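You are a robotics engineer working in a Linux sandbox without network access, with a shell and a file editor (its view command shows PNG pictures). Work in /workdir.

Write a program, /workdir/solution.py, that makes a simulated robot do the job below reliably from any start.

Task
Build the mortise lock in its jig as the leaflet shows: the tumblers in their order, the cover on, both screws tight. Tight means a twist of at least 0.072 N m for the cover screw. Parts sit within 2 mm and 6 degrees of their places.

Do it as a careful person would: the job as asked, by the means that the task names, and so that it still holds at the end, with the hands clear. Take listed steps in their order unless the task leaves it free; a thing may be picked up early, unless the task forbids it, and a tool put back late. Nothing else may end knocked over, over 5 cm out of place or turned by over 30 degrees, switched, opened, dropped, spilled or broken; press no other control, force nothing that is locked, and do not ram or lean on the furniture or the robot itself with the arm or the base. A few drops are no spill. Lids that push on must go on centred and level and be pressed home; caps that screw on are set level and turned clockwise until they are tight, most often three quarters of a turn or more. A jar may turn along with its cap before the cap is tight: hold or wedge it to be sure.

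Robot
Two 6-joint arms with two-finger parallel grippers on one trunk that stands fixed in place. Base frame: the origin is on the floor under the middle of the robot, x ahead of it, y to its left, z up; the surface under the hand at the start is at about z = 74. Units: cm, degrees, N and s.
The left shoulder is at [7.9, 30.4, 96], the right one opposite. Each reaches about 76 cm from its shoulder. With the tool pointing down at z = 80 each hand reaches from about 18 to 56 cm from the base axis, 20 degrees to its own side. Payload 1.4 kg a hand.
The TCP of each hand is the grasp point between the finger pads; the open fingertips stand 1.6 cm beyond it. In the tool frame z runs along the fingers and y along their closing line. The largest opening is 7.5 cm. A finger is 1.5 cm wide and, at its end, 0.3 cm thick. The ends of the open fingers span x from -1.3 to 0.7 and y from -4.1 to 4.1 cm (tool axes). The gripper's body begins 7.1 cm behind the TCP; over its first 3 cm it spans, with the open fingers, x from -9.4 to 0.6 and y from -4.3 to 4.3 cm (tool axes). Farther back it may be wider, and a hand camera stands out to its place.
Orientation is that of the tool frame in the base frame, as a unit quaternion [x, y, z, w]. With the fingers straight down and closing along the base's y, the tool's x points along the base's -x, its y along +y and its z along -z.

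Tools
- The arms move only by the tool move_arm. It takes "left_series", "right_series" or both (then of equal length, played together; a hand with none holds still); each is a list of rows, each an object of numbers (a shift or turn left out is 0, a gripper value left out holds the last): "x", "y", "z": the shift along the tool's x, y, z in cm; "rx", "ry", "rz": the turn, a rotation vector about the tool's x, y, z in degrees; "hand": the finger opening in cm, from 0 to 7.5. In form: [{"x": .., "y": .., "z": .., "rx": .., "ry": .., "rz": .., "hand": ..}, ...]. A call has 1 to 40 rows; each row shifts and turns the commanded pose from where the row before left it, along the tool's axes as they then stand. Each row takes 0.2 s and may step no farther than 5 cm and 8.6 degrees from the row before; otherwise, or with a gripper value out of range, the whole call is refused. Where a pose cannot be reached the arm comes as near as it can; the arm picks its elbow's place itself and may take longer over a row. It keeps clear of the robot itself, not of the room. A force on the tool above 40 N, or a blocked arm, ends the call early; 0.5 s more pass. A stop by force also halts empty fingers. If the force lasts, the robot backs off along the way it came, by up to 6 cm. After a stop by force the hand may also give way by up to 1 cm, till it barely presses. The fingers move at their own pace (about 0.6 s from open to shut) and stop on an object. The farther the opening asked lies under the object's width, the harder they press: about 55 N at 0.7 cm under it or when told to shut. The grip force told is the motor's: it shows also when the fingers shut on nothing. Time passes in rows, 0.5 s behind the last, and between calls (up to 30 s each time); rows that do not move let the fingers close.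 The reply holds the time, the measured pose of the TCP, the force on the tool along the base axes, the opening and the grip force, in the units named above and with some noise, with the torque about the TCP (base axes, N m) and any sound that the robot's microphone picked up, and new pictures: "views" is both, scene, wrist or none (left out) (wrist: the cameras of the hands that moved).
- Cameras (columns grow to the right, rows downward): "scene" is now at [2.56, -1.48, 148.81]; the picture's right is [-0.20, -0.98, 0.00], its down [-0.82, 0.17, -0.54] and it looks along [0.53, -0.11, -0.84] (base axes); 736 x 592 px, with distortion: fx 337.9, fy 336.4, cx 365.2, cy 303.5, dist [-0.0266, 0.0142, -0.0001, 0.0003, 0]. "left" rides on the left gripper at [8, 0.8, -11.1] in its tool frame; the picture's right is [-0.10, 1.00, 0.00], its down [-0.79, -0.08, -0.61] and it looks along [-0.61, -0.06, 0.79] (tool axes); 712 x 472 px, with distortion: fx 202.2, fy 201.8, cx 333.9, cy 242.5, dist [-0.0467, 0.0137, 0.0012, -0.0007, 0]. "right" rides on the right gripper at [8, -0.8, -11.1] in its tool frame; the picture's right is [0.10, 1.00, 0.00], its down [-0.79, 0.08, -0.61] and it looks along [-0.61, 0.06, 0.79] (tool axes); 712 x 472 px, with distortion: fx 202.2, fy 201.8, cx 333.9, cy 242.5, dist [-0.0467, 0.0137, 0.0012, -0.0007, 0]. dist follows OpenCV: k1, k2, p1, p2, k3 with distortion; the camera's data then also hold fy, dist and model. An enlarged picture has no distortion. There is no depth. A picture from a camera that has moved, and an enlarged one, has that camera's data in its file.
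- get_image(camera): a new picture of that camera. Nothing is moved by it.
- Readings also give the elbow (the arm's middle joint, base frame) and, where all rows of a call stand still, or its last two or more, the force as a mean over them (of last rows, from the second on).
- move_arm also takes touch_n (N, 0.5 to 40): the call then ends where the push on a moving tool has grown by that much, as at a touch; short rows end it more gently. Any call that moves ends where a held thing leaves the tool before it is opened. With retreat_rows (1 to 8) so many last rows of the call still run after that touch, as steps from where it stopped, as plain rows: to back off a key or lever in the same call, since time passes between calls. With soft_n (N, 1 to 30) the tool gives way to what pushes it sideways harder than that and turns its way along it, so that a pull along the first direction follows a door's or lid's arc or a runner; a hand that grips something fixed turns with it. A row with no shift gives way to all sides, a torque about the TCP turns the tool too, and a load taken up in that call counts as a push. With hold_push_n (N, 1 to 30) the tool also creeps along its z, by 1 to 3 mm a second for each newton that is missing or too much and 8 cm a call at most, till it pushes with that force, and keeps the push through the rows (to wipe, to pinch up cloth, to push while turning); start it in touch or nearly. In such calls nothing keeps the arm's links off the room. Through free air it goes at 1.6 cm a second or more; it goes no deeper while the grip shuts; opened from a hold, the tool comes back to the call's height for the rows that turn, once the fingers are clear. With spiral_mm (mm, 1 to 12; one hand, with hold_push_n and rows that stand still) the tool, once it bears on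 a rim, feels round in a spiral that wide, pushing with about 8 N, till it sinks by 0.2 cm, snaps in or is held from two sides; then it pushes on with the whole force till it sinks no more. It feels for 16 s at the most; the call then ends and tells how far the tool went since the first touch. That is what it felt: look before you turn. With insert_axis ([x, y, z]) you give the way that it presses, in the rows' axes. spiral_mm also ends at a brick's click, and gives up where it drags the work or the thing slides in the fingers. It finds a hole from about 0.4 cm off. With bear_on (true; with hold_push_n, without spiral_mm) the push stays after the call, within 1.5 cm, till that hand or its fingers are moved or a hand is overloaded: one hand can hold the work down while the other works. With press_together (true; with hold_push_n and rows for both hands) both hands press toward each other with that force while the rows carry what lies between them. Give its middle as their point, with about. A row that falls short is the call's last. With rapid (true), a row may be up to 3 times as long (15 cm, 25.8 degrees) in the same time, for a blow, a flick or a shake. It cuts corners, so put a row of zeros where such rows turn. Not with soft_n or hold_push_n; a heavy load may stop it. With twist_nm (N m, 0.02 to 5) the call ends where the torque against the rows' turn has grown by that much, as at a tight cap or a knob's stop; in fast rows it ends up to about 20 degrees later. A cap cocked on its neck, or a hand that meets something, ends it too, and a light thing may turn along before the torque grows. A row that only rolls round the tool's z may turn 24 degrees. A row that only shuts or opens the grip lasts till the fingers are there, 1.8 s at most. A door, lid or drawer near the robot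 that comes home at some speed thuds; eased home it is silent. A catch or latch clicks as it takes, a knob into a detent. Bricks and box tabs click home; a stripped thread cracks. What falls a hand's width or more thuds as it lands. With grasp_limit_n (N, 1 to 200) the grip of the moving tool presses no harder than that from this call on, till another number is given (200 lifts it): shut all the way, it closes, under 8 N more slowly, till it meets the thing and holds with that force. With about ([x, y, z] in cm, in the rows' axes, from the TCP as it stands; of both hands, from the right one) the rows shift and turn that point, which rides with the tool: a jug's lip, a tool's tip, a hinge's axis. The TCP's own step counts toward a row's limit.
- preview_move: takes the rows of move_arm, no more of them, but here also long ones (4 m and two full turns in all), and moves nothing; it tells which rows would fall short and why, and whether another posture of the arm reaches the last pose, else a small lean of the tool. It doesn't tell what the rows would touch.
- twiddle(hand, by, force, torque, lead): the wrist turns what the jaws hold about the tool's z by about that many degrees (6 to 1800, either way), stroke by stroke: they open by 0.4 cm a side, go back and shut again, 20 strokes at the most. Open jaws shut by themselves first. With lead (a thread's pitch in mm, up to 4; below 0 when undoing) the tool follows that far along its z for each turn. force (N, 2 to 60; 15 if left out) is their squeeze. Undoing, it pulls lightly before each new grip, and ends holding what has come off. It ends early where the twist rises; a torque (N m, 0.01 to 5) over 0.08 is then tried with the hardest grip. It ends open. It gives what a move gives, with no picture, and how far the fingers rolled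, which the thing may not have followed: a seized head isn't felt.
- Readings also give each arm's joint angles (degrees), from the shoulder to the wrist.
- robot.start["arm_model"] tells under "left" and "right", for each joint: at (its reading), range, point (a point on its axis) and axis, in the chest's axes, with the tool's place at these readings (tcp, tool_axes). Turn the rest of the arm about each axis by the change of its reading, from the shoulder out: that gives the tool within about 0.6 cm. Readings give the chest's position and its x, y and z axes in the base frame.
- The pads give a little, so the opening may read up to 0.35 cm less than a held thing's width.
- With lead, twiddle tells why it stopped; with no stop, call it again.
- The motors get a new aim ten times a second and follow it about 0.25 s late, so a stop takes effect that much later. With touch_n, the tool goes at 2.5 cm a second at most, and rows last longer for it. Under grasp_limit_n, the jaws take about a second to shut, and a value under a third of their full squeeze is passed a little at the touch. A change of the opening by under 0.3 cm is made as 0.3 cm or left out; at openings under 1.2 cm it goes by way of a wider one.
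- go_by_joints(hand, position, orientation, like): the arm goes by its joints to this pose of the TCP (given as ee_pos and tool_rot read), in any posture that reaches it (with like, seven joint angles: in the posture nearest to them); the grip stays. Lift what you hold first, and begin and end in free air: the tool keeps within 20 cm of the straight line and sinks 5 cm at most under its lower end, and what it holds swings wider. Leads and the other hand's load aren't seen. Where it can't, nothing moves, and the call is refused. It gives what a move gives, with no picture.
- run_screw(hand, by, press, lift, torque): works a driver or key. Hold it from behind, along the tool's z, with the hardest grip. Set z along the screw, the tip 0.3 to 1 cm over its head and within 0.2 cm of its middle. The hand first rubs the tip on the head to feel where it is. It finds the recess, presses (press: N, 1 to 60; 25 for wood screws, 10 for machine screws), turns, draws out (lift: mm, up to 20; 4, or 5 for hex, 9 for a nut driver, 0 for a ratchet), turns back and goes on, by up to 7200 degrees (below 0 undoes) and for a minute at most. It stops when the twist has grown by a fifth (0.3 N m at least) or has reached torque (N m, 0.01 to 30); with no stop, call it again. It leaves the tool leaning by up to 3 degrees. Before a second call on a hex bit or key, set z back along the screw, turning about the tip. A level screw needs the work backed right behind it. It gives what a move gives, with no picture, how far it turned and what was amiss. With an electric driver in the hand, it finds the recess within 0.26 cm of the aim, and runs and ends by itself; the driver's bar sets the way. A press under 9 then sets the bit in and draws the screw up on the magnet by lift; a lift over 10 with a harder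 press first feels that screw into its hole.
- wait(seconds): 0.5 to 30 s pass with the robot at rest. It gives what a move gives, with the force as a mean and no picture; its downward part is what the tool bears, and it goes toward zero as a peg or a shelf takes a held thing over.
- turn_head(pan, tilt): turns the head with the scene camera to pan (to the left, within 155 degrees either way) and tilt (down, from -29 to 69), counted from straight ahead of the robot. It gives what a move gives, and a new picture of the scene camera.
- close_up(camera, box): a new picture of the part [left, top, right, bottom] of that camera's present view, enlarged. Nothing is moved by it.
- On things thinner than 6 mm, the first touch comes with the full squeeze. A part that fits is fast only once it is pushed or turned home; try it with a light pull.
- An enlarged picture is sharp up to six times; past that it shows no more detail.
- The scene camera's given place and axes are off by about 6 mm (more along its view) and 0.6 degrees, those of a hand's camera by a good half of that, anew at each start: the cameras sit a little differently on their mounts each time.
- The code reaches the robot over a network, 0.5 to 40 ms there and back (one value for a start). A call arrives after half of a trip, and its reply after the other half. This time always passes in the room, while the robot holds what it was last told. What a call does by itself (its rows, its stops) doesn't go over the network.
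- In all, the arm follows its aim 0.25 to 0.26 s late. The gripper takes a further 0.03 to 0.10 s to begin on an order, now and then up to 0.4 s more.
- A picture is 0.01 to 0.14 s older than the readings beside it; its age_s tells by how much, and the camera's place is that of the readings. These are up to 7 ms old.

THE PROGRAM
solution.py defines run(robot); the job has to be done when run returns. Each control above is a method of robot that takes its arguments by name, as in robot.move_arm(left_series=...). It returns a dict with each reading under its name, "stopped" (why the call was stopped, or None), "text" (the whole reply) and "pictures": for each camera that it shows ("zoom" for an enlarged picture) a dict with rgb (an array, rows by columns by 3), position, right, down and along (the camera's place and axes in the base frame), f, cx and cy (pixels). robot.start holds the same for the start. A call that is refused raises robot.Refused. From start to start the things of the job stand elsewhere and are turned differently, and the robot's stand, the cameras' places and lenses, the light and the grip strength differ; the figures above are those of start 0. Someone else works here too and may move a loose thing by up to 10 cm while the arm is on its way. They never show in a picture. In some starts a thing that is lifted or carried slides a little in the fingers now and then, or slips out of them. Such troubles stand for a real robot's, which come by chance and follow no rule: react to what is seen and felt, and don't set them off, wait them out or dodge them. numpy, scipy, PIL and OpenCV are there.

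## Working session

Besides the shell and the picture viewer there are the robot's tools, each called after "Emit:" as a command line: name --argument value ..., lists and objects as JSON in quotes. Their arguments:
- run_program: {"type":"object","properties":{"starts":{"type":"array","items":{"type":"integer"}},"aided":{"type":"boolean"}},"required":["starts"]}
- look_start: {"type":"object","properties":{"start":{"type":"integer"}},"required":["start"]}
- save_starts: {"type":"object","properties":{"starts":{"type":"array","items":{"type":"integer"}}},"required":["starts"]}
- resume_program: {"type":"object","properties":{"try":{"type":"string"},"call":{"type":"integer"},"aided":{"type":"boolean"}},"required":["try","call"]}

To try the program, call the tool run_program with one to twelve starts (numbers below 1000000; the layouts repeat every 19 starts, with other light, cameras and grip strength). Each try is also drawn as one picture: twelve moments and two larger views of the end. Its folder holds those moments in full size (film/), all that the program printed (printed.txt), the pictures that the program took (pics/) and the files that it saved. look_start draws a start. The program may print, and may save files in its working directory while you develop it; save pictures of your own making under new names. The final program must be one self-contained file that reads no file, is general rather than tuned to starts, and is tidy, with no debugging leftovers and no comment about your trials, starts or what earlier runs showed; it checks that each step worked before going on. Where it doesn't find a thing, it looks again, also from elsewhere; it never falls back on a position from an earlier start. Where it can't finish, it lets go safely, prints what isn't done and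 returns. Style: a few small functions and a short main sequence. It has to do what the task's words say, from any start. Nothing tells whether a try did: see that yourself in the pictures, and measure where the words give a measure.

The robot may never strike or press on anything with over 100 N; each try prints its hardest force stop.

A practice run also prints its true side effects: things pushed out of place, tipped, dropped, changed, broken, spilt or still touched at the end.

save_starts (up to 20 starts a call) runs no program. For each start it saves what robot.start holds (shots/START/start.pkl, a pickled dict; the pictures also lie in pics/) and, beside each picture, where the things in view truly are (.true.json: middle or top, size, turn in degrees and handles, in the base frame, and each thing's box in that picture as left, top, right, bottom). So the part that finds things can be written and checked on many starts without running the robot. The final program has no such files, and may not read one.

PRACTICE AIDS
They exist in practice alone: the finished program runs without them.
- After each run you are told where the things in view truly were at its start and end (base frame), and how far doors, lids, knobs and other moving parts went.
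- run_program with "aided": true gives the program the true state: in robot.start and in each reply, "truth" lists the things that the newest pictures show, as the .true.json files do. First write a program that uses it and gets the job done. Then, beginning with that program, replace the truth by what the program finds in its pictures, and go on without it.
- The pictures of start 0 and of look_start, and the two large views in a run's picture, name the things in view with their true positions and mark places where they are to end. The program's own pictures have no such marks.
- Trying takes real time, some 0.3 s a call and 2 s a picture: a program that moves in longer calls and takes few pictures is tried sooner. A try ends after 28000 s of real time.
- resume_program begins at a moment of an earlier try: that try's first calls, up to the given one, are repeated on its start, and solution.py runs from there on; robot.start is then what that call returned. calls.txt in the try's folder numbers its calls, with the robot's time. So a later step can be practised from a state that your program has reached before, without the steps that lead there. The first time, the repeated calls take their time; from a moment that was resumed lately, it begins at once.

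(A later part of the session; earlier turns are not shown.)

```bash
cd /workdir/dev; cat v_geom.py v_case.py
```

```text
from functools import cached_property
from itertools import product

import cv2
import numpy as np
from numpy.linalg import inv
from scipy.optimize import least_squares
from scipy.spatial import ConvexHull
from scipy.spatial.transform import Rotation


# ---------------------------------------------------------------- poses (4 x 4 matrices, cm and degrees)

def shift(x=0.0, y=0.0, z=0.0):
    T = np.eye(4)
    T[:3, 3] = x, y, z
    return T


def turn(x=0.0, y=0.0, z=0.0):
    T = np.eye(4)
    T[:3, :3] = cv2.Rodrigues(np.radians([x, y, z]).astype(float))[0]
    return T


def apply(T, points):
    return np.asarray(points, float) @ T[:3, :3].T + T[:3, 3]


def carry(T, balls):
    """Balls (x, y, z, radius) under each of a stack of poses."""
    points = balls[..., :3] @ T[..., :3, :3].swapaxes(-1, -2) + T[..., None, :3, 3]
    return np.concatenate([points, np.broadcast_to(balls[..., 3:4], (*points.shape[:-1], 1))], -1)


def rotvec(T):
    return Rotation.from_matrix(T[..., :3, :3]).as_rotvec(degrees=True)


def as_pose(six):
    return shift(*six[:3]) @ turn(*six[3:])


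def as_six(T):
    return np.concatenate([T[..., :3, 3], rotvec(T)], -1)


def yaw_of(T):
    return np.degrees(np.arctan2(T[1, 0] - T[0, 1], T[0, 0] + T[1, 1]))


def wrap(angle):
    return (angle + 180) % 360 - 180


def norm(v):
    return float(np.linalg.norm(v))


# ---------------------------------------------------------------- shapes made of convex pieces

def box(x0, x1, y0, y1, z0, z1):
    return np.array([(x, y, z) for x in (x0, x1) for y in (y0, y1) for z in (z0, z1)], float)


def lathe(x, y, *rings, sides=24):
    """Upright round body through rings given as (radius, z)."""
    a = np.arange(sides) * 2 * np.pi / sides
    return np.vstack([np.c_[x + r * np.cos(a), y + r * np.sin(a), np.full(sides, z)] for r, z in rings])


def disc(x, y, r, z0, z1, sides=24):
    return lathe(x, y, (r, z0), (r, z1), sides=sides)


def rod(*rings, sides=16):
    """Round body along x through rings given as (radius, x)."""
    return lathe(0, 0, *rings, sides=sides)[:, [2, 0, 1]]


def plate(outline, z0, z1):
    return np.array([(x, y, z) for x, y in outline for z in (z0, z1)], float)


def hull(points):
    """Face planes of a convex piece, and its edges with the normals to either side."""
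    h = ConvexHull(points)
    ends, normals = [], []
    for i, (corners, others) in enumerate(zip(h.simplices, h.neighbors)):
        for k, j in enumerate(others):
            if i < j and h.equations[i, :3] @ h.equations[j, :3] < 0.9999:
                ends.append(np.delete(corners, k))
                normals.append((h.equations[i, :3], h.equations[j, :3]))
    return np.unique(h.equations.round(6), axis=0), np.array(ends), np.array(normals)


def ray_span(planes, points, eye):
    """The stretch of each sight line, from the point (0) to the eye (1), that lies inside a convex piece."""
    height = points @ planes[:, :3].T + planes[:, 3]
    slope = planes[:, :3] @ eye + planes[:, 3] - height
    t = -height / np.where(np.abs(slope) < 1e-9, 1e-9, slope)
    return np.where(slope < 0, t, 0).max(1).clip(0), np.where(slope >= 0, t, 1).min(1).clip(None, 1)


class Shape:
    """A rigid thing. Each piece is a cloud of corner points, or a tuple of such a cloud and the holes in it.

    colours names each piece's colour; the last name also goes for the remaining pieces.
    """

    def __init__(self, *pieces, colours='grey'):
        self.colours = (colours.split() + colours.split()[-1:] * len(pieces))[:len(pieces)]
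        self.pieces, self.clouds = [], []
        corners, ends, normals, hollow = [], [], [], []
        for piece in pieces:
            clouds = piece if isinstance(piece, tuple) else (piece,)
            self.clouds.append(clouds)
            self.pieces.append([])
            for k, cloud in enumerate(clouds):
                planes, e, n = hull(cloud)
                self.pieces[-1].append(planes)
                ends.append(e + sum(map(len, corners)))
                normals.append(n)
                hollow += [k > 0] * len(e)
                corners.append(cloud)
        self.corners, self.ends, self.normals = np.vstack(corners), np.vstack(ends), np.vstack(normals)
        self.hollow = np.array(hollow)
        self.crease = (self.normals[:, 0] * self.normals[:, 1]).sum(1) < 0.85
        self.points = np.insert(self.corners, 3, 0, 1)  # the corners as balls without size
        self.middle = (self.corners.min(0) + self.corners.max(0)) / 2
        self.radius = np.linalg.norm(self.corners - self.middle, axis=1).max()

    def hides(self, points, eye, slack=0.03):
        """Which points (in the shape's frame) the shape hides from the eye; the eye's own housing does not count."""
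        hidden = np.zeros(len(points), bool)
        sight = eye - points
        reach = np.linalg.norm(sight, axis=1)
        sight /= reach[:, None]
        for (body, *holes), (cloud, *_) in zip(self.pieces, self.clouds):
            middle = cloud.mean(0)
            near = np.linalg.norm(np.cross(middle - points, sight), axis=1) < np.linalg.norm(cloud - middle, axis=1).max()
            i = np.flatnonzero(near & ~hidden)
            if len(i):
                a, b = ray_span(body, points[i], eye)
                inside = (b - a).clip(0) * (b < 1)
                for hole in holes:
                    c, d = ray_span(hole, points[i], eye)
                    inside -= (np.minimum(b, d) - np.maximum(a, c)).clip(0)
                hidden[i] = (inside * reach[i] > 0.001) & (b * reach[i] > slack)
        return hidden

    def gaps(self, points, reach):
        """At least how far points (in the shape's frame) are from the shape, up to reach; negative inside it."""
        gap = np.full(len(points), float(reach))
        near = np.flatnonzero(np.linalg.norm(points - self.middle, axis=1) < self.radius + reach)
        for (planes, *_), (cloud, *_) in zip(self.pieces, self.clouds):
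            i = near[((points[near] > cloud.min(0) - reach) & (points[near] < cloud.max(0) + reach)).all(1)]
            gap[i] = np.minimum(gap[i], (points[i] @ planes[:, :3].T + planes[:, 3]).max(1))
        return gap

    def samples(self, eye, spacing):
        """Places on the edges that face the eye: corner numbers and the fraction between them."""
        a, b = self.corners[self.ends[:, 0]], self.corners[self.ends[:, 1]]
        facing = np.einsum('ekj,ej->ek', self.normals, eye - a) > 0
        shown = np.where(self.hollow, self.crease, (facing[:, 0] != facing[:, 1]) | self.crease & facing[:, 0])
        total = np.r_[0, np.cumsum(np.linalg.norm(b - a, axis=1) * shown)]
        along = np.arange(spacing / 2, total[-1], spacing)
        e = np.searchsorted(total, along) - 1
        return self.ends[e], ((along - total[e]) / (total[e + 1] - total[e]))[:, None]

    def edges(self, eye, spacing):
        """Visible edge points and their directions."""
        ends, t = self.samples(eye, spacing)
        a, b = self.corners[ends[:, 0]], self.corners[ends[:, 1]]
        points = a + t * (b - a)
        seen = ~self.hides(points, eye)
        return points[seen], ((b - a) / np.linalg.norm(b - a, axis=1)[:, None])[seen]


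def clearance(items, balls, reach=3.0):
    """For each set of balls (x, y, z, radius), its least gap to the placed shapes, up to reach."""
    flat = balls.reshape(-1, 4)
    gap = np.full(len(flat), reach)
    for (shape, T), chosen in product(items, (flat[:, 3] == 0, flat[:, 3] > 0)):
        radii = flat[chosen, 3]
        gap[chosen] = np.minimum(gap[chosen], shape.gaps(apply(inv(T), flat[chosen, :3]), reach + radii.max(initial=0)) - radii)
    return gap.reshape(balls.shape[:-1]).min(-1)


# ---------------------------------------------------------------- pictures and edge fitting

# log(red / green) and log(blue / green) of the colours on the bench
HUES = dict(mat=(-0.49, -0.25), blue=(-0.4, 0.47), grey=(0, 0), green=(-1.0, -0.62), red=(0.9, -0.1), gold=(0.15, -0.6))


class View:
    """An undistorted picture with its camera's pose."""

    def __init__(self, picture, pose=None):
        self.rgb = np.ascontiguousarray(picture['rgb'])
        self.f, self.centre = picture['f'], np.array([picture['cx'], picture['cy']])
        self.size = np.array(self.rgb.shape[1::-1])
        self.pose = camera_pose(picture) if pose is None else pose

    @cached_property
    def smooth(self):
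        return cv2.GaussianBlur(np.sqrt(self.rgb.astype(np.float32) + 12) * 16, (0, 0), 0.9)

    @cached_property
    def colours(self):
        """A mask for each colour's name. Glare passes for gold too, and grey takes in all from black to white."""
        rgb = cv2.GaussianBlur(self.rgb, (0, 0), 0.8)
        log, light = np.log(rgb + np.float32(8)), rgb.max(2)
        u, v = log[..., 0] - log[..., 1], log[..., 2] - log[..., 1]
        nearest = np.argmin([(u - a) ** 2 + (v - b) ** 2 for a, b in HUES.values()], 0)
        masks = {name: nearest == k for k, name in enumerate(HUES)}
        grey = masks['grey'] | (light < 28) & (nearest < 2)
        return dict(masks, grey=grey, black=grey & (light < 85), dark=grey & (light < 150), steel=grey & (light > 70),
                    white=grey & (light > 130), gold=masks['gold'] | grey & (light > 200) & (v < -0.12), ground=nearest < 2)

    def pixels(self, points):
        v = apply(inv(self.pose), points)
        return v[..., :2] / np.maximum(v[..., 2:], 0.1) * self.f + self.centre

    def sight(self, pixels):
        flat = (np.asarray(pixels, float) - self.centre) / self.f
        return np.concatenate([flat, np.ones_like(flat[..., :1])], -1) @ self.pose[:3, :3].T

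    def on_level(self, pixels, z):
        ray = self.sight(pixels)
        return self.pose[:3, 3] + ray * (z - self.pose[2, 3]) / ray[..., 2:]

    def holds(self, pixels, margin=3):
        return ((pixels > margin) & (pixels < self.size - 1 - margin)).all(-1)

    def scale(self, point):
        """Pixels per cm at a point."""
        return self.f / max(apply(inv(self.pose), point)[2], 1.0)

    def steps(self, pixels, normals, reach):
        """Strength of the colour step at each whole offset along the normals."""
        offsets = np.arange(-reach - 1, reach + 2)
        line = pixels[:, None] + offsets[None, :, None] * normals[:, None]
        across = normals[:, None, ::-1] * [1, -1]
        profile = sum(cv2.remap(self.smooth, (line + k * across).astype(np.float32), None, cv2.INTER_LINEAR,
                                borderMode=cv2.BORDER_REPLICATE) for k in (-2, 0, 2)) / 3
        return np.linalg.norm(profile[:, 2:] - profile[:, :-2], axis=2) / 2


def camera_pose(picture):
    T = shift(*picture['position'])
    T[:3, :3] = Rotation.from_matrix(np.c_[picture['right'], picture['down'], picture['along']]).as_matrix()
    return T


def image_normals(view, points, directions):
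    pixels = view.pixels(points)
    tangent = view.pixels(points + 0.01 * directions) - pixels
    return pixels, tangent[:, ::-1] * [1, -1] / (np.linalg.norm(tangent, axis=1)[:, None] + 1e-9)


def edge_candidates(view, pixels, normals, reach, keep=5):
    """Offsets and strengths of the clearest picture edges across each model edge point."""
    step = view.steps(pixels, normals, reach)
    left, mid, right = step[:, :-2], step[:, 1:-1], step[:, 2:]
    offset = np.arange(1 - reach, reach) + (0.5 * (right - left) / np.maximum(2 * mid - left - right, 1e-6)).clip(-1, 1)
    strength = ((mid >= left) & (mid > right)) * mid ** 2 / (mid ** 2 + 25) * mid ** 0.25 / 2
    best = np.argsort(-strength, axis=1)[:, :keep]
    return np.take_along_axis(offset, best, 1), np.take_along_axis(strength, best, 1)


def visible_edges(view, items, blockers=(), spacing=5):
    """Edge points and directions (base frame) of placed shapes that the view shows past the blockers."""
    eye, points, directions = view.pose[:3, 3], [], []
    for shape, T in items:
        P, D = shape.edges(apply(inv(T), eye), spacing / view.scale(apply(T, shape.middle)))
        P, D = apply(T, P), D @ T[:3, :3].T
        seen = view.holds(view.pixels(P))
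        for other, U in [*items, *blockers]:
            if other is not shape or U is not T:
                seen[seen] = ~other.hides(apply(inv(U), P[seen]), apply(inv(U), eye))
        points.append(P[seen])
        directions.append(D[seen])
    return np.vstack(points), np.vstack(directions)


def moved(M, items):
    return [(shape, M @ T) for shape, T in items]


def edge_field(view, shrink):
    """Direction of the picture's edges, as doubled angles weighted by a saturating strength."""
    small = cv2.resize(view.smooth, None, fx=1 / shrink, fy=1 / shrink, interpolation=cv2.INTER_AREA)
    gx, gy = cv2.Sobel(small, -1, 1, 0) / 8, cv2.Sobel(small, -1, 0, 1) / 8
    xx, yy, xy = (gx * gx).sum(2), (gy * gy).sum(2), (gx * gy).sum(2)
    return cv2.GaussianBlur(np.dstack([xx - yy, 2 * xy]) / (xx + yy + 30)[..., None], (0, 0), 0.8)


def slide_match(field, shrink, pixels, normals, reach):
    """The best shift (pixels) of edge points over an edge field, and how well they then agree."""
    spots = np.round((pixels + 0.5) / shrink - 0.5).astype(int)
    low, r = spots.min(0), int(reach / shrink) + 1
    width, height = spots.max(0) - low + 1
    stamp = np.zeros((height, width, 2), np.float32)
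    np.add.at(stamp, (spots[:, 1] - low[1], spots[:, 0] - low[0]),
              np.c_[normals[:, 0] ** 2 - normals[:, 1] ** 2, 2 * normals[:, 0] * normals[:, 1]])
    area = cv2.warpAffine(field, np.array([[1.0, 0, r - low[0]], [0, 1, r - low[1]]]), (width + 2 * r, height + 2 * r),
                          flags=cv2.INTER_NEAREST)
    _, best, _, at = cv2.minMaxLoc(cv2.matchTemplate(area, stamp, cv2.TM_CCORR))
    return (np.array(at) - r) * shrink, best / len(pixels)


def search(view, items, reach, blockers=(), rolls=(0,), zooms=(1,)):
    """A rigid shift (base frame) that lays placed shapes onto the picture, within reach cm across the view."""
    P, D = visible_edges(view, items, blockers, 4)
    if len(P) < 12:
        return np.eye(4)
    middle, eye = P.mean(0), view.pose[:3, 3]
    scale, sight = view.scale(middle), (middle - eye) / norm(middle - eye)
    shrink = int(np.clip(round(scale / 22), 2, 4))
    field, best = edge_field(view, shrink), (-1, None)
    for roll in rolls:
        for zoom in zooms:
            M = shift(*(eye + (middle - eye) / zoom)) @ turn(*(sight * roll)) @ shift(*-middle)
            offset, score = slide_match(field, shrink, *image_normals(view, apply(M, P), D @ M[:3, :3].T), reach * scale)
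            best = max(best, (score, shift(*view.pose[:3, :2] @ offset / scale / zoom) @ M), key=lambda b: b[0])
    return best[1]


def fit(views, items, frame, slack, spread=4.0, blockers=(), expected=None):
    """Move placed shapes as one until their edges lie on the pictures' edges, starting about spread pixels off.

    slack is how far (three shifts, three turns, along the axes of frame) they may be from where they are
    expected. Returns the move (base frame) and how well their edges are found (0 to 1).
    """
    M, stiffness = np.eye(4), np.diag(1 / np.square(slack))
    expected = frame if expected is None else expected
    for wide, narrow in (spread, spread / 2), (spread / 2, 1.2), (1.5, 1.0):
        F, J, offset, strength = M @ frame, [], [], []
        for view in views:
            P, D = visible_edges(view, moved(M, items), blockers)
            if len(P):
                pixels, normals = image_normals(view, P, D)
                G = np.stack([((view.pixels(P + axis * 1e-3) - pixels) * normals).sum(1) * 1e3 for axis in F[:3, :3].T], 1)
                J.append(np.c_[G, np.radians(np.cross(apply(inv(F), P), G))])
                o, s = edge_candidates(view, pixels, normals, int(2.5 * wide + 3))
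                offset.append(o)
                strength.append(s)
        if sum(map(len, J)) < 12:
            return M, 0.0
        J, offset, strength, x = np.vstack(J), np.vstack(offset), np.vstack(strength), np.zeros(6)
        pull = stiffness @ as_six(inv(expected) @ F)
        for sigma in np.geomspace(wide, narrow, 14):
            like = strength * np.exp(-0.5 * ((offset - (J @ x)[:, None]) / sigma) ** 2)
            total = like.sum(1)
            w = total / (total + 0.35) / (1 + sigma) ** 2
            A = J.T @ (J * w[:, None]) + stiffness
            x = np.linalg.solve(A, J.T @ (w * (like * offset).sum(1) / (total + 1e-9)) - pull)
        M = F @ as_pose(x) @ inv(frame)
    return M, float(np.mean(total / (total + 0.1)))


def locate(views, items, frame, slack, blockers, reach, turns=(np.eye(4),), spread=5, **scope):
    """Like fit, but tried also from the best matches within reach cm, for each of some turns about the frame's origin."""
    turns = [shift(*frame[:3, 3]) @ rotation @ shift(*-frame[:3, 3]) for rotation in turns]
    starts = [search(views[0], moved(M, items), reach, blockers, **scope) @ M for M in turns]
    if norm((starts[0] @ frame - frame)[:3, 3]) * views[0].scale(frame[:3, 3]) > spread:
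        starts.insert(0, np.eye(4))
    if len(views) > 1:
        sight = (frame - views[0].pose)[:3, 3]
        starts += [shift(*sight * depth / norm(sight)) @ starts[-1] for depth in (-reach, reach)]
    fits = [fit(views, moved(M, items), M @ frame, slack, spread, blockers, frame) for M in starts]
    k = np.argmax([quality + 0.02 * (k == 0) for k, (_, quality) in enumerate(fits)])
    return fits[k][0] @ starts[k], fits[k][1]


# ---------------------------------------------------------------- the lock
# The lock's frame lies in the middle of the case's floor: x to the back wall, y to the latch end, z up.

def rounded(x0, x1, y0, y1, r):
    middles = (x1 - r, y1 - r), (x0 + r, y1 - r), (x0 + r, y0 + r), (x1 - r, y0 + r)
    return [(x + r * np.cos(a), y + r * np.sin(a))
            for k, (x, y) in enumerate(middles) for a in np.linspace(k, k + 1, 4) * np.pi / 2]


def pocket(x, y, a, b, wall):
    return box(x - a - wall, x + a + wall, y - b - wall, y + b + wall, 0, 0.4), box(x - a, x + a, y - b, y + b, 0, 0.4)


def pin(x, y, r, height):
    return lathe(x, y, (r, 0), (r, height - 0.7 * r), (0.62 * r, height), sides=16)


SCREW_HOLES = (-3.8, 7.9), (3.8, -7.9)
CASE = Shape(
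    box(-5.2, 4.9, -8.8, 8.8, -0.25, 0), box(4.65, 4.9, -8.8, 8.8, 0, 1.6),
    box(-4.9, 4.9, 8.55, 8.8, 0, 1.6), box(-4.9, 4.9, -8.8, -8.55, 0, 1.6),
    *[box(-4.9, -4.65, a, b, 0, 1.6) for a, b in ((-8.8, -6.35), (-2.85, 4.55), (7.05, 8.8))],
    *[box(-5.2, -4.9, a, b, -0.25, 1.83) for a, b in ((-11.8, -6.35), (-2.85, 4.55), (7.05, 11.8))],
    pocket(-2.7, 2.2, 1.45, 0.95, 0.2), pocket(-1.2, -7.4, 1.05, 0.55, 0.17),
    (disc(1, 1.6, 1.2, 0, 0.25), disc(1, 1.6, 0.86, 0, 0.25)),
    *[box(0.2, 1.15, y - 0.3, y + 0.3, 0, 0.7) for y in (5.1, 6.5)],
    *[box(2.2, 4.2, y - 0.15, y + 0.15, 0, 0.35) for y in (5.0, 6.6)],
    *[(disc(x, y, 0.55, 0, 1.62), disc(x, y, 0.23, 0.5, 1.62)) for x, y in SCREW_HOLES],
    pin(3.7, 7.8, 0.3, 2.25), pin(2.2, -4.6, 0.3, 2.25), pin(3.4, -1.2, 0.3, 1.6), pin(-2.4, -1, 0.3, 1.6),
    *[pin(x, y, 0.145, 0.75) for x, y in ((-2.95, -2.2), (-1.85, -2.2), (2.85, 0.8), (3.95, 0.8))])
JIG = Shape(
    plate(rounded(-6.2, 6.2, -13.2, 13.2, 0.5), -1.05, -0.27),
    *[disc(x, y, 0.38, -0.27, -0.07, 8) for x in (-2.5, 5) for y in (-11.8, 11.8)], box(4.97, 5.77, -9.67, 9.67, -0.27, 0.5),
    *[box(-4, 5.77, s * 8.88, s * 9.67, -0.27, 0.5) for s in (-1, 1)],
    *[box(-6.02, -5.27, s * 8, s * 11.6, -0.27, 0.53) for s in (-1, 1)], colours='grey ' * 5 + 'blue')
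```

```bash
cd /workdir/dev; cat v_parts.py v_chain.py v_arm.py
```

```text
TABLE, BOARD, FLOOR = 74.0, 74.5, 75.05  # heights of the mat, the blue boards and the case's floor


def sticker(x0, x1, y0, y1, z):
    return box(x0, x1, y0, y1, z, z + 0.002)


def tumbler(neck, colour):
    outline = [(x, s * y) for x, y in ((-4.4, 0.6), (-4, 1.1), (-2, 1.1), (0, 0.8), (0.4, 0.69), (0.69, 0.4), (0.8, 0))
               for s in (-1, 1)]
    z = 0.278, 0.28
    return Shape((plate(outline, *z), disc(0, 0, 0.335, *z, 16), box(-3.73, -2.98, -0.365, 0.365, *z),
                  box(-2.98, -2.5, neck - 0.15, neck + 0.15, *z), box(-2.5, -1.8, -0.6, 0.6, *z)), colours=colour)


SWITCH = Shape(box(-1, 1, -0.5, 0.5, 0, 1.3), box(-0.8, -0.4, -0.2, 0.2, 1.3, 1.43), colours='green red')
MOTOR = Shape(plate(rounded(-0.2, 1.4, -0.9, 0.9, 0.15), 0, 1.3), plate(rounded(-1.4, -0.2, -0.89, 0.89, 0.22), 0, 1.16),
              disc(0.8, 0, 0.3, 1.3, 1.42, 12), sticker(-1.15, -0.45, -0.6, 0.6, 1.16), colours='steel black gold white')
LATCH = Shape(np.array([(x, y, z) for y in (-1.2, 1.2) for x, z in ((0, 0), (0, 1.45), (-2.18, 1.45), (-3.3, 0.2), (-3.3, 0))]),
              box(0, 4.41, -0.345, 0.345, 0, 0.64), box(4.41, 4.8, -1, 1, 0, 1.35), colours='gold grey')
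SPRING = Shape(rod((0.6, -1.4), (0.6, 1.4)) + [0, 0, 0.6], colours='dark')
FOLLOWER = Shape(disc(0, 0, 1.135, 0.6, 1.85), disc(0, 0, 0.8, 0, 0.6),
                 (lathe(0, 0, (0.8, 1.85), (0.8, 2.11), (0.715, 2.2)), box(-0.5, 0.5, -0.5, 0.5, 2.19, 2.2)),
                 plate([(-0.48, 1), (0.48, 1), (0.215, 3.58), (-0.215, 3.58)], 1.13, 1.65), colours='gold')
CAM = Shape((disc(0, 0, 0.8, 0, 1.43), disc(0, 0, 0.335, 0, 1.43, 12)), box(-0.33, 0.33, -1.8, -0.7, 0, 0.61), colours='red')
ROCKER = Shape((disc(0, 0, 0.745, 0, 1.43), disc(0, 0, 0.335, 0, 1.43, 12)),
               plate([(-0.33, 0.65), (0.33, 0.65), (0.3, 2.71), (0, 3), (-0.3, 2.71)], 0, 0.5), colours='dark')
DEADBOLT = Shape(box(-3.4, 0, -1.7, 1.7, 0, 1.47), box(1.61, 2.11, -0.25, 0.25, 0.27, 1.45),
                 (box(0, 6.4, -1.5, 1.5, 0.268, 0.27), box(4.86, 5.88, -0.33, 0.33, 0.268, 0.27)))
COVER = Shape((plate(rounded(-4.88, 4.9, -8.8, 8.8, 0.33), 0.198, 0.2),
               *[disc(x, y, r, 0.198, 0.2, 12) for (x, y), r in zip([*SCREW_HOLES, (3.7, 7.8), (2.2, -4.6)], (0.3, 0.3, 0.34, 0.34))]),
              (disc(1, 1.6, 1.34, 0.2, 1.39), disc(1, 1.6, 0.835, 0.2, 1.39)), sticker(-3.42, -1.01, -6.02, -1, 0.2),
              colours='grey grey white')
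# A screw that lies on the bench looks thinner than it is, for its flanks mirror the ground.
SCREW, SCREW_GLINT = (Shape(lathe(0, 0, (shank - 0.06, 0), (shank, 0.1), (shank, 1.4), sides=12), disc(0, 0, head, 1.4, 1.76, 12))
                      for shank, head in ((0.235, 0.44), (0.2, 0.37)))
RACK_BLOCK = Shape(box(-3.5, 3.5, -13.7, 5.3, -7, 0), colours='gold')
LOCK = Shape(*JIG.clouds[:1], *CASE.clouds, *JIG.clouds[1:], colours=' '.join(JIG.colours[:1] + CASE.colours + JIG.colours[1:]))
STAND, TABLETOP = Shape(box(-20, 16, -41.5, 41.5, 86.5, 90.5)), Shape(box(0, 120, -120, 120, -70, 0))
OUT_OF_REACH = Shape(box(73, 120, -120, 120, 0, 0.1))

# The driver's frame lies in its top, the rack's in the mouth of the driver's hole.
TIP = shift(z=-22.25)
BIT = Shape(disc(0, 0, 0.335, -19.85, -13.4, 12), lathe(0, 0, (0.295, -19.85), (0.295, -21.55), (0.07, -22.25), sides=12))
DRIVER = Shape(np.vstack([plate(rounded(-2.1, 2.1, -2.1, 2.1, 0.6), -10.3, -0.45), plate(rounded(-1.7, 1.7, -1.7, 1.7, 0.25), -10.75, 0)]),
               lathe(0, 0, (1.43, -10.75), (1.43, -12.6), (0.65, -13.4)), *BIT.clouds,
               box(-3.05, 2.05, -0.38, 0.38, -12.18, -11.34), *[box(-1.3, 1.3, y, y + 0.002, -9.38, -2.97) for y in (-2.102, 2.1)],
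               colours='red black grey grey red black')
RACK = Shape((box(-3.5, 3.5, -13.7, 5.3, -7, 0), disc(0, 0, 0.52, -6, 0, 12)),
             lathe(0, -8.2, (1, 2.3), (1.6, 10), (1.16, 12.5), sides=12), colours='gold')
LEAFLET, LEAFLET_FOOT = (Shape(apply(turn(y=31), box(0, 0.3, -21, 21, 0, height)) + [0, 0, 0.2]) for height in (30, 5))

# The gripper, in the tool frame. A finger is given by cuts (z, x0, x1, y0, y1); its y counts from its pad.
FINGER_CUTS = np.array([(-5, -9.4, 0.45, 0.3, 2.4), (-3, -6, 0.44, 0.11, 1.54), (-1.14, -3.3, 0.44, 0.05, 0.76), (1.6, -0.72, 0.4, 0.01, 0.28)])
FINGERS = [Shape(*[np.vstack([box(*cut[1:], cut[0], cut[0])[::2] for cut in FINGER_CUTS[k:k + 2]]) * [1, s, 1] for k in range(3)])
           for s in (1, -1)]
PALM = Shape(box(-9.6, 0.5, -4.5, 4.5, -8.2, -5), disc(-4.4, 0, 3.2, -27, -8.2, 8))
CAMERA = Shape(np.vstack([box(7, 9.8, -2, 2, -13.1, -10.3), box(-2, -1, -1, 1, -13, -11)]))
PINCH = shift(-0.15, 0, 1.3)

# For keeping clear of things the gripper is a set of balls (x, y, z, radius, share of the opening).
BALLS = np.array([
    *[(x, s * y, z, 0, s / 2) for z in (1.6, 1.3, 1, 0.7, 0.3, -0.3, -1.14, -2, -3, -4, -5)
      for x0, x1, *ys in [[np.interp(z, FINGER_CUTS[:, 0], column) for column in FINGER_CUTS.T[1:]]]
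      for x, y, s in product(np.linspace(x0, x1, 5), ys, (1, -1))],
    *[(x, y, -6.6, 1.9, 0) for x, y in product((-8.3, -5.8, -3.3, -0.8), (-3.3, 0, 3.3))],
    *[(-4.4, 0, z, 3.6, 0) for z in (-10, -14, -18, -22, -25)], (4, 0, -12, 1.2, 0), (8.4, -0.8, -11.7, 1.7, 0), (8.4, 0.8, -11.7, 1.7, 0)])


# ---------------------------------------------------------------- kinematics

DOWN = turn(y=180)


def tool_pose(point, yaw, tilt):
    """The tool with a level closing line, its camera behind it as it heads along yaw, its tip tilted forward."""
    return shift(*point) @ turn(z=yaw) @ turn(y=-tilt) @ DOWN


class Chain:
    """An arm's six joints. Every method takes stacks of joint angles or poses as well."""

    def __init__(self, model, chest):
        limits, points, axes = (np.delete(np.array(model[key], float), 2, 0) for key in ('range', 'point', 'axis'))
        self.sense = np.where([1, 0, 0, 0, 1, 1], np.sign(axes[0, 2]), 1)
        self.at = self.angles(model['at'])
        self.low, self.high = np.r_[-110, limits[1:, 0] + [5, 28, 5, 5, 5]], np.r_[110, limits[1:, 1] - 5]
        self.points, self.axes = points + chest, axes * (self.sense / np.linalg.norm(axes, axis=1))[:, None]
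        self.tool = shift(*(np.array(model['tcp']) + chest))
        self.tool[:3, :3] = Rotation.from_matrix(np.array(model['tool_axes']).T).as_matrix()
        self.twists = np.zeros((6, 4, 4))
        self.twists[:, :3, :3] = np.cross(np.eye(3), self.axes[:, None])
        self.twists[:, :3, 3] = np.cross(self.points, self.axes)

    def angles(self, reading):
        """Joint readings, counted the same way round on both arms."""
        middle = np.array([0, 0, 0, 0, 90, 0])
        return middle + self.sense * (np.delete(reading, 2) - middle)

    def links(self, q):
        a = np.radians(q - self.at)[..., None, None]
        M = np.eye(4) + np.sin(a) * self.twists + (1 - np.cos(a)) * (self.twists @ self.twists)
        for i in range(1, 6):
            M[..., i, :, :] = M[..., i - 1, :, :] @ M[..., i, :, :]
        return M

    def pose(self, q):
        return self.links(q)[..., 5, :, :] @ self.tool

    def joints(self, q):
        """The tool's pose, and each joint's axis and a point on it."""
        M = self.links(q)
        axes, points = ((M[..., :3, :3] @ v[..., None])[..., 0] for v in (self.axes, self.points))
        return M[..., 5, :, :] @ self.tool, axes, points + M[..., :3, 3]

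    def torques(self, q):
        """Roughly what the arm's own weight puts on each joint, in N m."""
        T, axes, p = self.joints(q)
        hand = (T @ [-3.5, 0, -11, 1])[..., None, :3]
        middles = np.concatenate([p[..., :1, :], (p[..., 1:4, :] + p[..., 2:5, :]) / 2, p[..., 5:, :], hand], -2)
        masses = np.triu(np.tile([0, 1.4, 1.0, 0.45, 0.4, 0.75], (6, 1)))
        levers = masses @ middles - masses.sum(1)[:, None] * p
        return (axes * np.cross(levers, [0, 0, -0.0981])).sum(-1)

    def solve(self, T, q=None, spare=0):
        """Joint angles (near q, if given) that give the pose, using up spare degrees of their margins; else NaN."""
        if q is None:
            away = (T @ [-4.4, 0, -16.6, 1])[..., :2] - self.points[0, :2]
            heading = np.degrees(np.arctan2(away[..., 1], away[..., 0]))
            roll = wrap(heading - np.degrees(np.arctan2(-T[..., 0, 1], T[..., 1, 1])))
            q = np.stack(np.broadcast_arrays(heading, 35.0, 95.0, 40.0, 90.0, roll), -1)
        weight = np.array([1, 1, 1, 0.35, 0.35, 0.35])
        for _ in range(24):
            U, axes, points = self.joints(q)
            miss = np.concatenate([(T - U)[..., :3, 3], rotvec(T @ inv(U))], -1) * weight
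            if np.abs(miss).max() < 0.001:
                break
            J = np.concatenate([np.radians(np.cross(axes, U[..., None, :3, 3] - points)), axes], -1) * weight
            step = np.linalg.solve(J @ J.swapaxes(-1, -2) + 1e-4 * np.eye(6), J @ miss[..., None])[..., 0]
            q = np.clip(q + step / np.maximum(1, np.abs(step).max(-1, keepdims=True) / 25), self.low - spare, self.high + spare)
        return np.where(np.abs(miss).max(-1, keepdims=True) < 0.01, q, np.nan)


# ---------------------------------------------------------------- the arms

PLAY = np.array([0.25, 0.9, 0.2, 0.15, 0.2, 0.15])  # how far friction makes each joint trail its command
TAKE_UP = np.array([1, 10, 3, 1, 1, 1])  # how much of that builds up for each degree that it turns
GIVE = np.array([0.4, 1.0, 0.5, 3.5, 4, 4])  # how many degrees each joint yields to 1 N m
RUN_UP = np.array([0.7, -2, -1, 1.3, 1.3, 1.3])
TUCKED = np.array([0, 0, 95, 80, 90, 0])
# What an arm's readings miss: joint offsets, give per N m, the gripper's seat, the shoulder's place.
USUAL_ERRORS = np.r_[np.zeros(6), 0, 0.08, 0.03, 0.45, 0.2, 0, np.zeros(9)]
ERROR_SPREAD = np.r_[np.full(6, 2.0), 0.01, 0.04, 0.05, 0.3, 0.3, 0.01, np.full(3, 0.1), np.full(3, 0.3), 2, 2, 0.2]


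class Arm:
    """One arm with its camera. Poses are true ones, as far as the arm's errors are known."""

    def __init__(self, robot, side):
        self.robot, self.side, self.lens = robot, side, robot.start['pictures'][side]
        self.chain = Chain(robot.start['arm_model'][side], np.array(robot.start['chest position']))
        self.read(robot.start)
        self.command, self.errors, self.fixes = self.q, USUAL_ERRORS, []
        self.eye = inv(self.chain.pose(self.q)) @ camera_pose(self.lens)
        self.parked = TUCKED + np.eye(6)[0] * np.sign(self.chain.points[0, 1]) * 80
        self.limbs = [Shape(np.vstack([box(-4, 4, -4, 4, -4, 4) + p for p in self.chain.points[k:k + 2]])) for k in (1, 2)]
        self.load = []  # the shape in the fingers, with its pose in the tool frame

    def read(self, reply):
        T = shift(*reply[self.side + '_ee_pos'])
        T[:3, :3] = Rotation.from_quat(reply[self.side + '_tool_rot']).as_matrix()
        coarse = self.chain.angles(reply[self.side + '_joint angles'])
        fine = self.chain.solve(T, coarse, 8)
        self.q = fine if np.isfinite(fine).all() else coarse
        self.width, self.reply = reply[self.side + '_gripper_width'], reply

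    @property
    def tip(self):
        """The point that is steered with care: the pinch of the fingers, or the bit of a held driver."""
        return next((held @ TIP for shape, held in self.load if shape is DRIVER), PINCH)

    def bend(self, q, errors):
        return errors[:6] + errors[6:12] * self.chain.torques(q)

    def tool(self, q=None, errors=None):
        q, errors = self.q if q is None else q, self.errors if errors is None else errors
        return shift(*errors[18:]) @ self.chain.pose(q + self.bend(q, errors)) @ as_pose(errors[12:18])

    def joints_for(self, T, near=None, spare=0):
        q = self.chain.solve(shift(*-self.errors[18:]) @ T @ inv(as_pose(self.errors[12:18])), near, spare)
        return q - self.bend(q - self.bend(q, self.errors), self.errors)

    def learn(self, seen):
        """Take in that the tool is now seen at this pose, and explain all such sightings by the arm's errors."""
        self.fixes.append((self.q, inv(seen)))
        q, undo = map(np.array, zip(*self.fixes))

        def misfit(x):
            miss = as_six(undo @ self.tool(q, USUAL_ERRORS + x * ERROR_SPREAD)) / np.repeat([0.08, 0.2], 3)
            return np.r_[(miss / (1 + miss ** 2 / 9) ** 0.25).ravel(), x]
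        self.errors = USUAL_ERRORS + least_squares(misfit, (self.errors - USUAL_ERRORS) / ERROR_SPREAD, ftol=1e-4).x * ERROR_SPREAD

    def nudge(self, seen):
        """Take in where the fingertips are seen, for the moves near here."""
        self.errors = self.errors + np.r_[np.zeros(18), ((seen - self.tool()) @ PINCH)[:3, 3]]

    def hand(self, T=None):
        """The gripper's shapes, placed."""
        T = self.tool() if T is None else T
        return [(FINGERS[0], T @ shift(y=self.width / 2)), (FINGERS[1], T @ shift(y=-self.width / 2)), (PALM, T)]

    def body(self, q=None):
        """All of the arm's shapes and its load, placed."""
        q = self.q if q is None else q
        T, links = self.tool(q), shift(*self.errors[18:]) @ self.chain.links(q + self.bend(q, self.errors))
        return [*self.hand(T), (CAMERA, T), *zip(self.limbs, links[1:]), *[(shape, T @ held) for shape, held in self.load]]

    def balls(self, q, width=None, loaded=True):
        """The gripper, the limbs and the load as balls, for each of a stack of joint angles."""
        T, p = self.tool(q), self.chain.joints(q + self.bend(q, self.errors))[2] + self.errors[18:]
        limbs = [np.insert(np.linspace(p[..., k, :], p[..., k + 1, :], 6, axis=-2)[..., 1:, :], 3, 4.5, -1) for k in (1, 2)]
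        load = [carry(T @ held, shape.points) for shape, held in self.load * loaded]
        return np.concatenate([carry(T, gripper_balls(self.width if width is None else width)), *limbs, *load], -2)

    def follow(self, path, hand=None, touching=False, **options):
        """Lead the joints through path, a row for each entry, commanding them ahead by their play."""
        lead, last, rows = np.clip(self.command - self.q, -PLAY, PLAY), self.q, []
        for q in path:
            lead, last = np.clip(lead + TAKE_UP * (q - last), -PLAY, PLAY), q
            rows += self.rows(self.command, q + lead)
            self.command = q + lead
        if hand is not None:
            rows[0]['hand'] = float(hand)
        for i in range(0, len(rows), 40):
            self.read(self.robot.move_arm(**{self.side + '_series': rows[i:i + 40]}, **options))
            if self.reply['stopped'] or 'meet the other arm' in self.reply['text']:
                self.command = self.q
                raise Setback('the way of the %s arm is blocked' % self.side)
        if not touching:
            self.command = self.q + lead

    def rows(self, a, b):
        step = as_six(inv(self.chain.pose(a)) @ self.chain.pose(b))
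        if norm(step[:3]) > 4.8 or norm(step[3:]) > 8.3 or np.abs(b - a).max() > 10:
            return self.rows(a, (a + b) / 2) + self.rows((a + b) / 2, b)
        return [dict(zip(('x', 'y', 'z', 'rx', 'ry', 'rz'), map(float, step)))]

    def glide(self, *stops, pace=3.5, **options):
        """Go through joint angles in turn, easing out of the start and into the end; pace is in cm a row."""
        stops = np.array([self.q, *stops])
        fine = np.vstack([np.linspace(a, b, 12, endpoint=False) for a, b in zip(stops, stops[1:])] + [stops[-1]])
        T = self.chain.pose(fine)
        steps = as_six(inv(T[:-1]) @ T[1:])
        way = np.r_[0, np.cumsum(np.maximum(np.linalg.norm(steps[:, :3], axis=1), np.linalg.norm(steps[:, 3:], axis=1) / 1.8))]
        t = np.linspace(0, 1, int(1.25 * way[-1] / pace) + 3)[1:]
        t = way[-1] * (t + t * t * (3 - 2 * t)) / 2
        self.follow(np.stack([np.interp(t, way, joint) for joint in fine.T], 1), **options)

    def reach(self, T):
        q = self.joints_for(T, self.q, 4.5)
        if not np.isfinite(q).all():
            raise Setback('the %s arm cannot reach there' % self.side)
        return q

    def move(self, T, pace=1.0, **options):
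        """A short, nearly straight move of the tool."""
        self.glide(self.reach(T), pace=pace, **options)

    def levers(self):
        """How the tip moves for a degree of each joint."""
        T, axes, points = self.chain.joints(self.q)
        return np.radians(np.cross(axes, (T @ self.tip)[:3, 3] - points))

    def settle(self, T, sideways, upright, above=0.0, tries=6):
        """Come to rest with the tip this near to a pose, or above it on the arc along which the shoulder lowers it there.

        The joints stick, so each try begins with a run-up that leaves their friction the same.
        """
        for _ in range(tries):
            miss, arc = ((T - self.tool()) @ self.tip)[:3, 3], self.levers()[1]
            aside = miss[:2] - (above > 0) * arc[:2] * miss[2] / arc[2]
            if norm(aside) < sideways and abs(miss[2] + above) < upright and norm(rotvec(inv(T) @ self.tool())) < 1.2:
                break
            self.follow(self.reach(shift(*arc * above / arc[2]) @ T) + np.outer([1, 1, 0.7, 0.4, 0.15, 0], RUN_UP))

    def press(self, *stages, sink=0.0, hold=0):
        """Sink by the shoulder alone, then aim at each pose in turn while pushing with the force that goes with it."""
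        levers = self.levers()
        stops = [self.q - np.eye(6)[1] * sink / levers[1, 2]]
        stops += [self.reach(T) + GIVE * np.degrees(levers @ force) / 100 for T, force in stages]
        ramps = [np.linspace(a, b, 5)[1:] for a, b in zip(stops, stops[1:])]
        self.follow(np.vstack([stops[0], stops[0], *ramps, *stops[-1:] * hold]), touching=True)

    def grip(self, width, force=200):
        self.read(self.robot.move_arm(**{self.side + '_series': [{'hand': float(width)}]}, grasp_limit_n=force))

    def look(self, point, radius):
        """An enlarged picture of what lies within radius of a point."""
        camera = self.tool() @ self.eye
        return View(close_up(self.robot, self.side, self.lens, apply(inv(camera), point), radius), camera)


class Setback(Exception):
    """A step did not come off."""


def gripper_balls(width):
    return BALLS[:, :4] + np.multiply.outer(width, np.outer(BALLS[:, 4], [0, 1, 0, 0]))


def close_up(robot, name, lens, point, radius):
    """A camera's picture of the surroundings of a point given in its own frame."""
    flat, size = point[:2] / max(point[2], 1), np.array(lens['rgb'].shape[1::-1])
    flat = flat * np.polyval([lens['dist'][1], lens['dist'][0], 1], min(flat @ flat, 3))
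    half = size / 2 / np.clip(size[1] / 2 * point[2] / radius / lens['f'], 1.1, 6)
    middle = np.clip(flat * lens['f'] + [lens['cx'], lens['cy']], half, size - half)
    return robot.close_up(camera=name, box=[int(v) for v in np.r_[middle - half, middle + half]])['pictures']['zoom']
```

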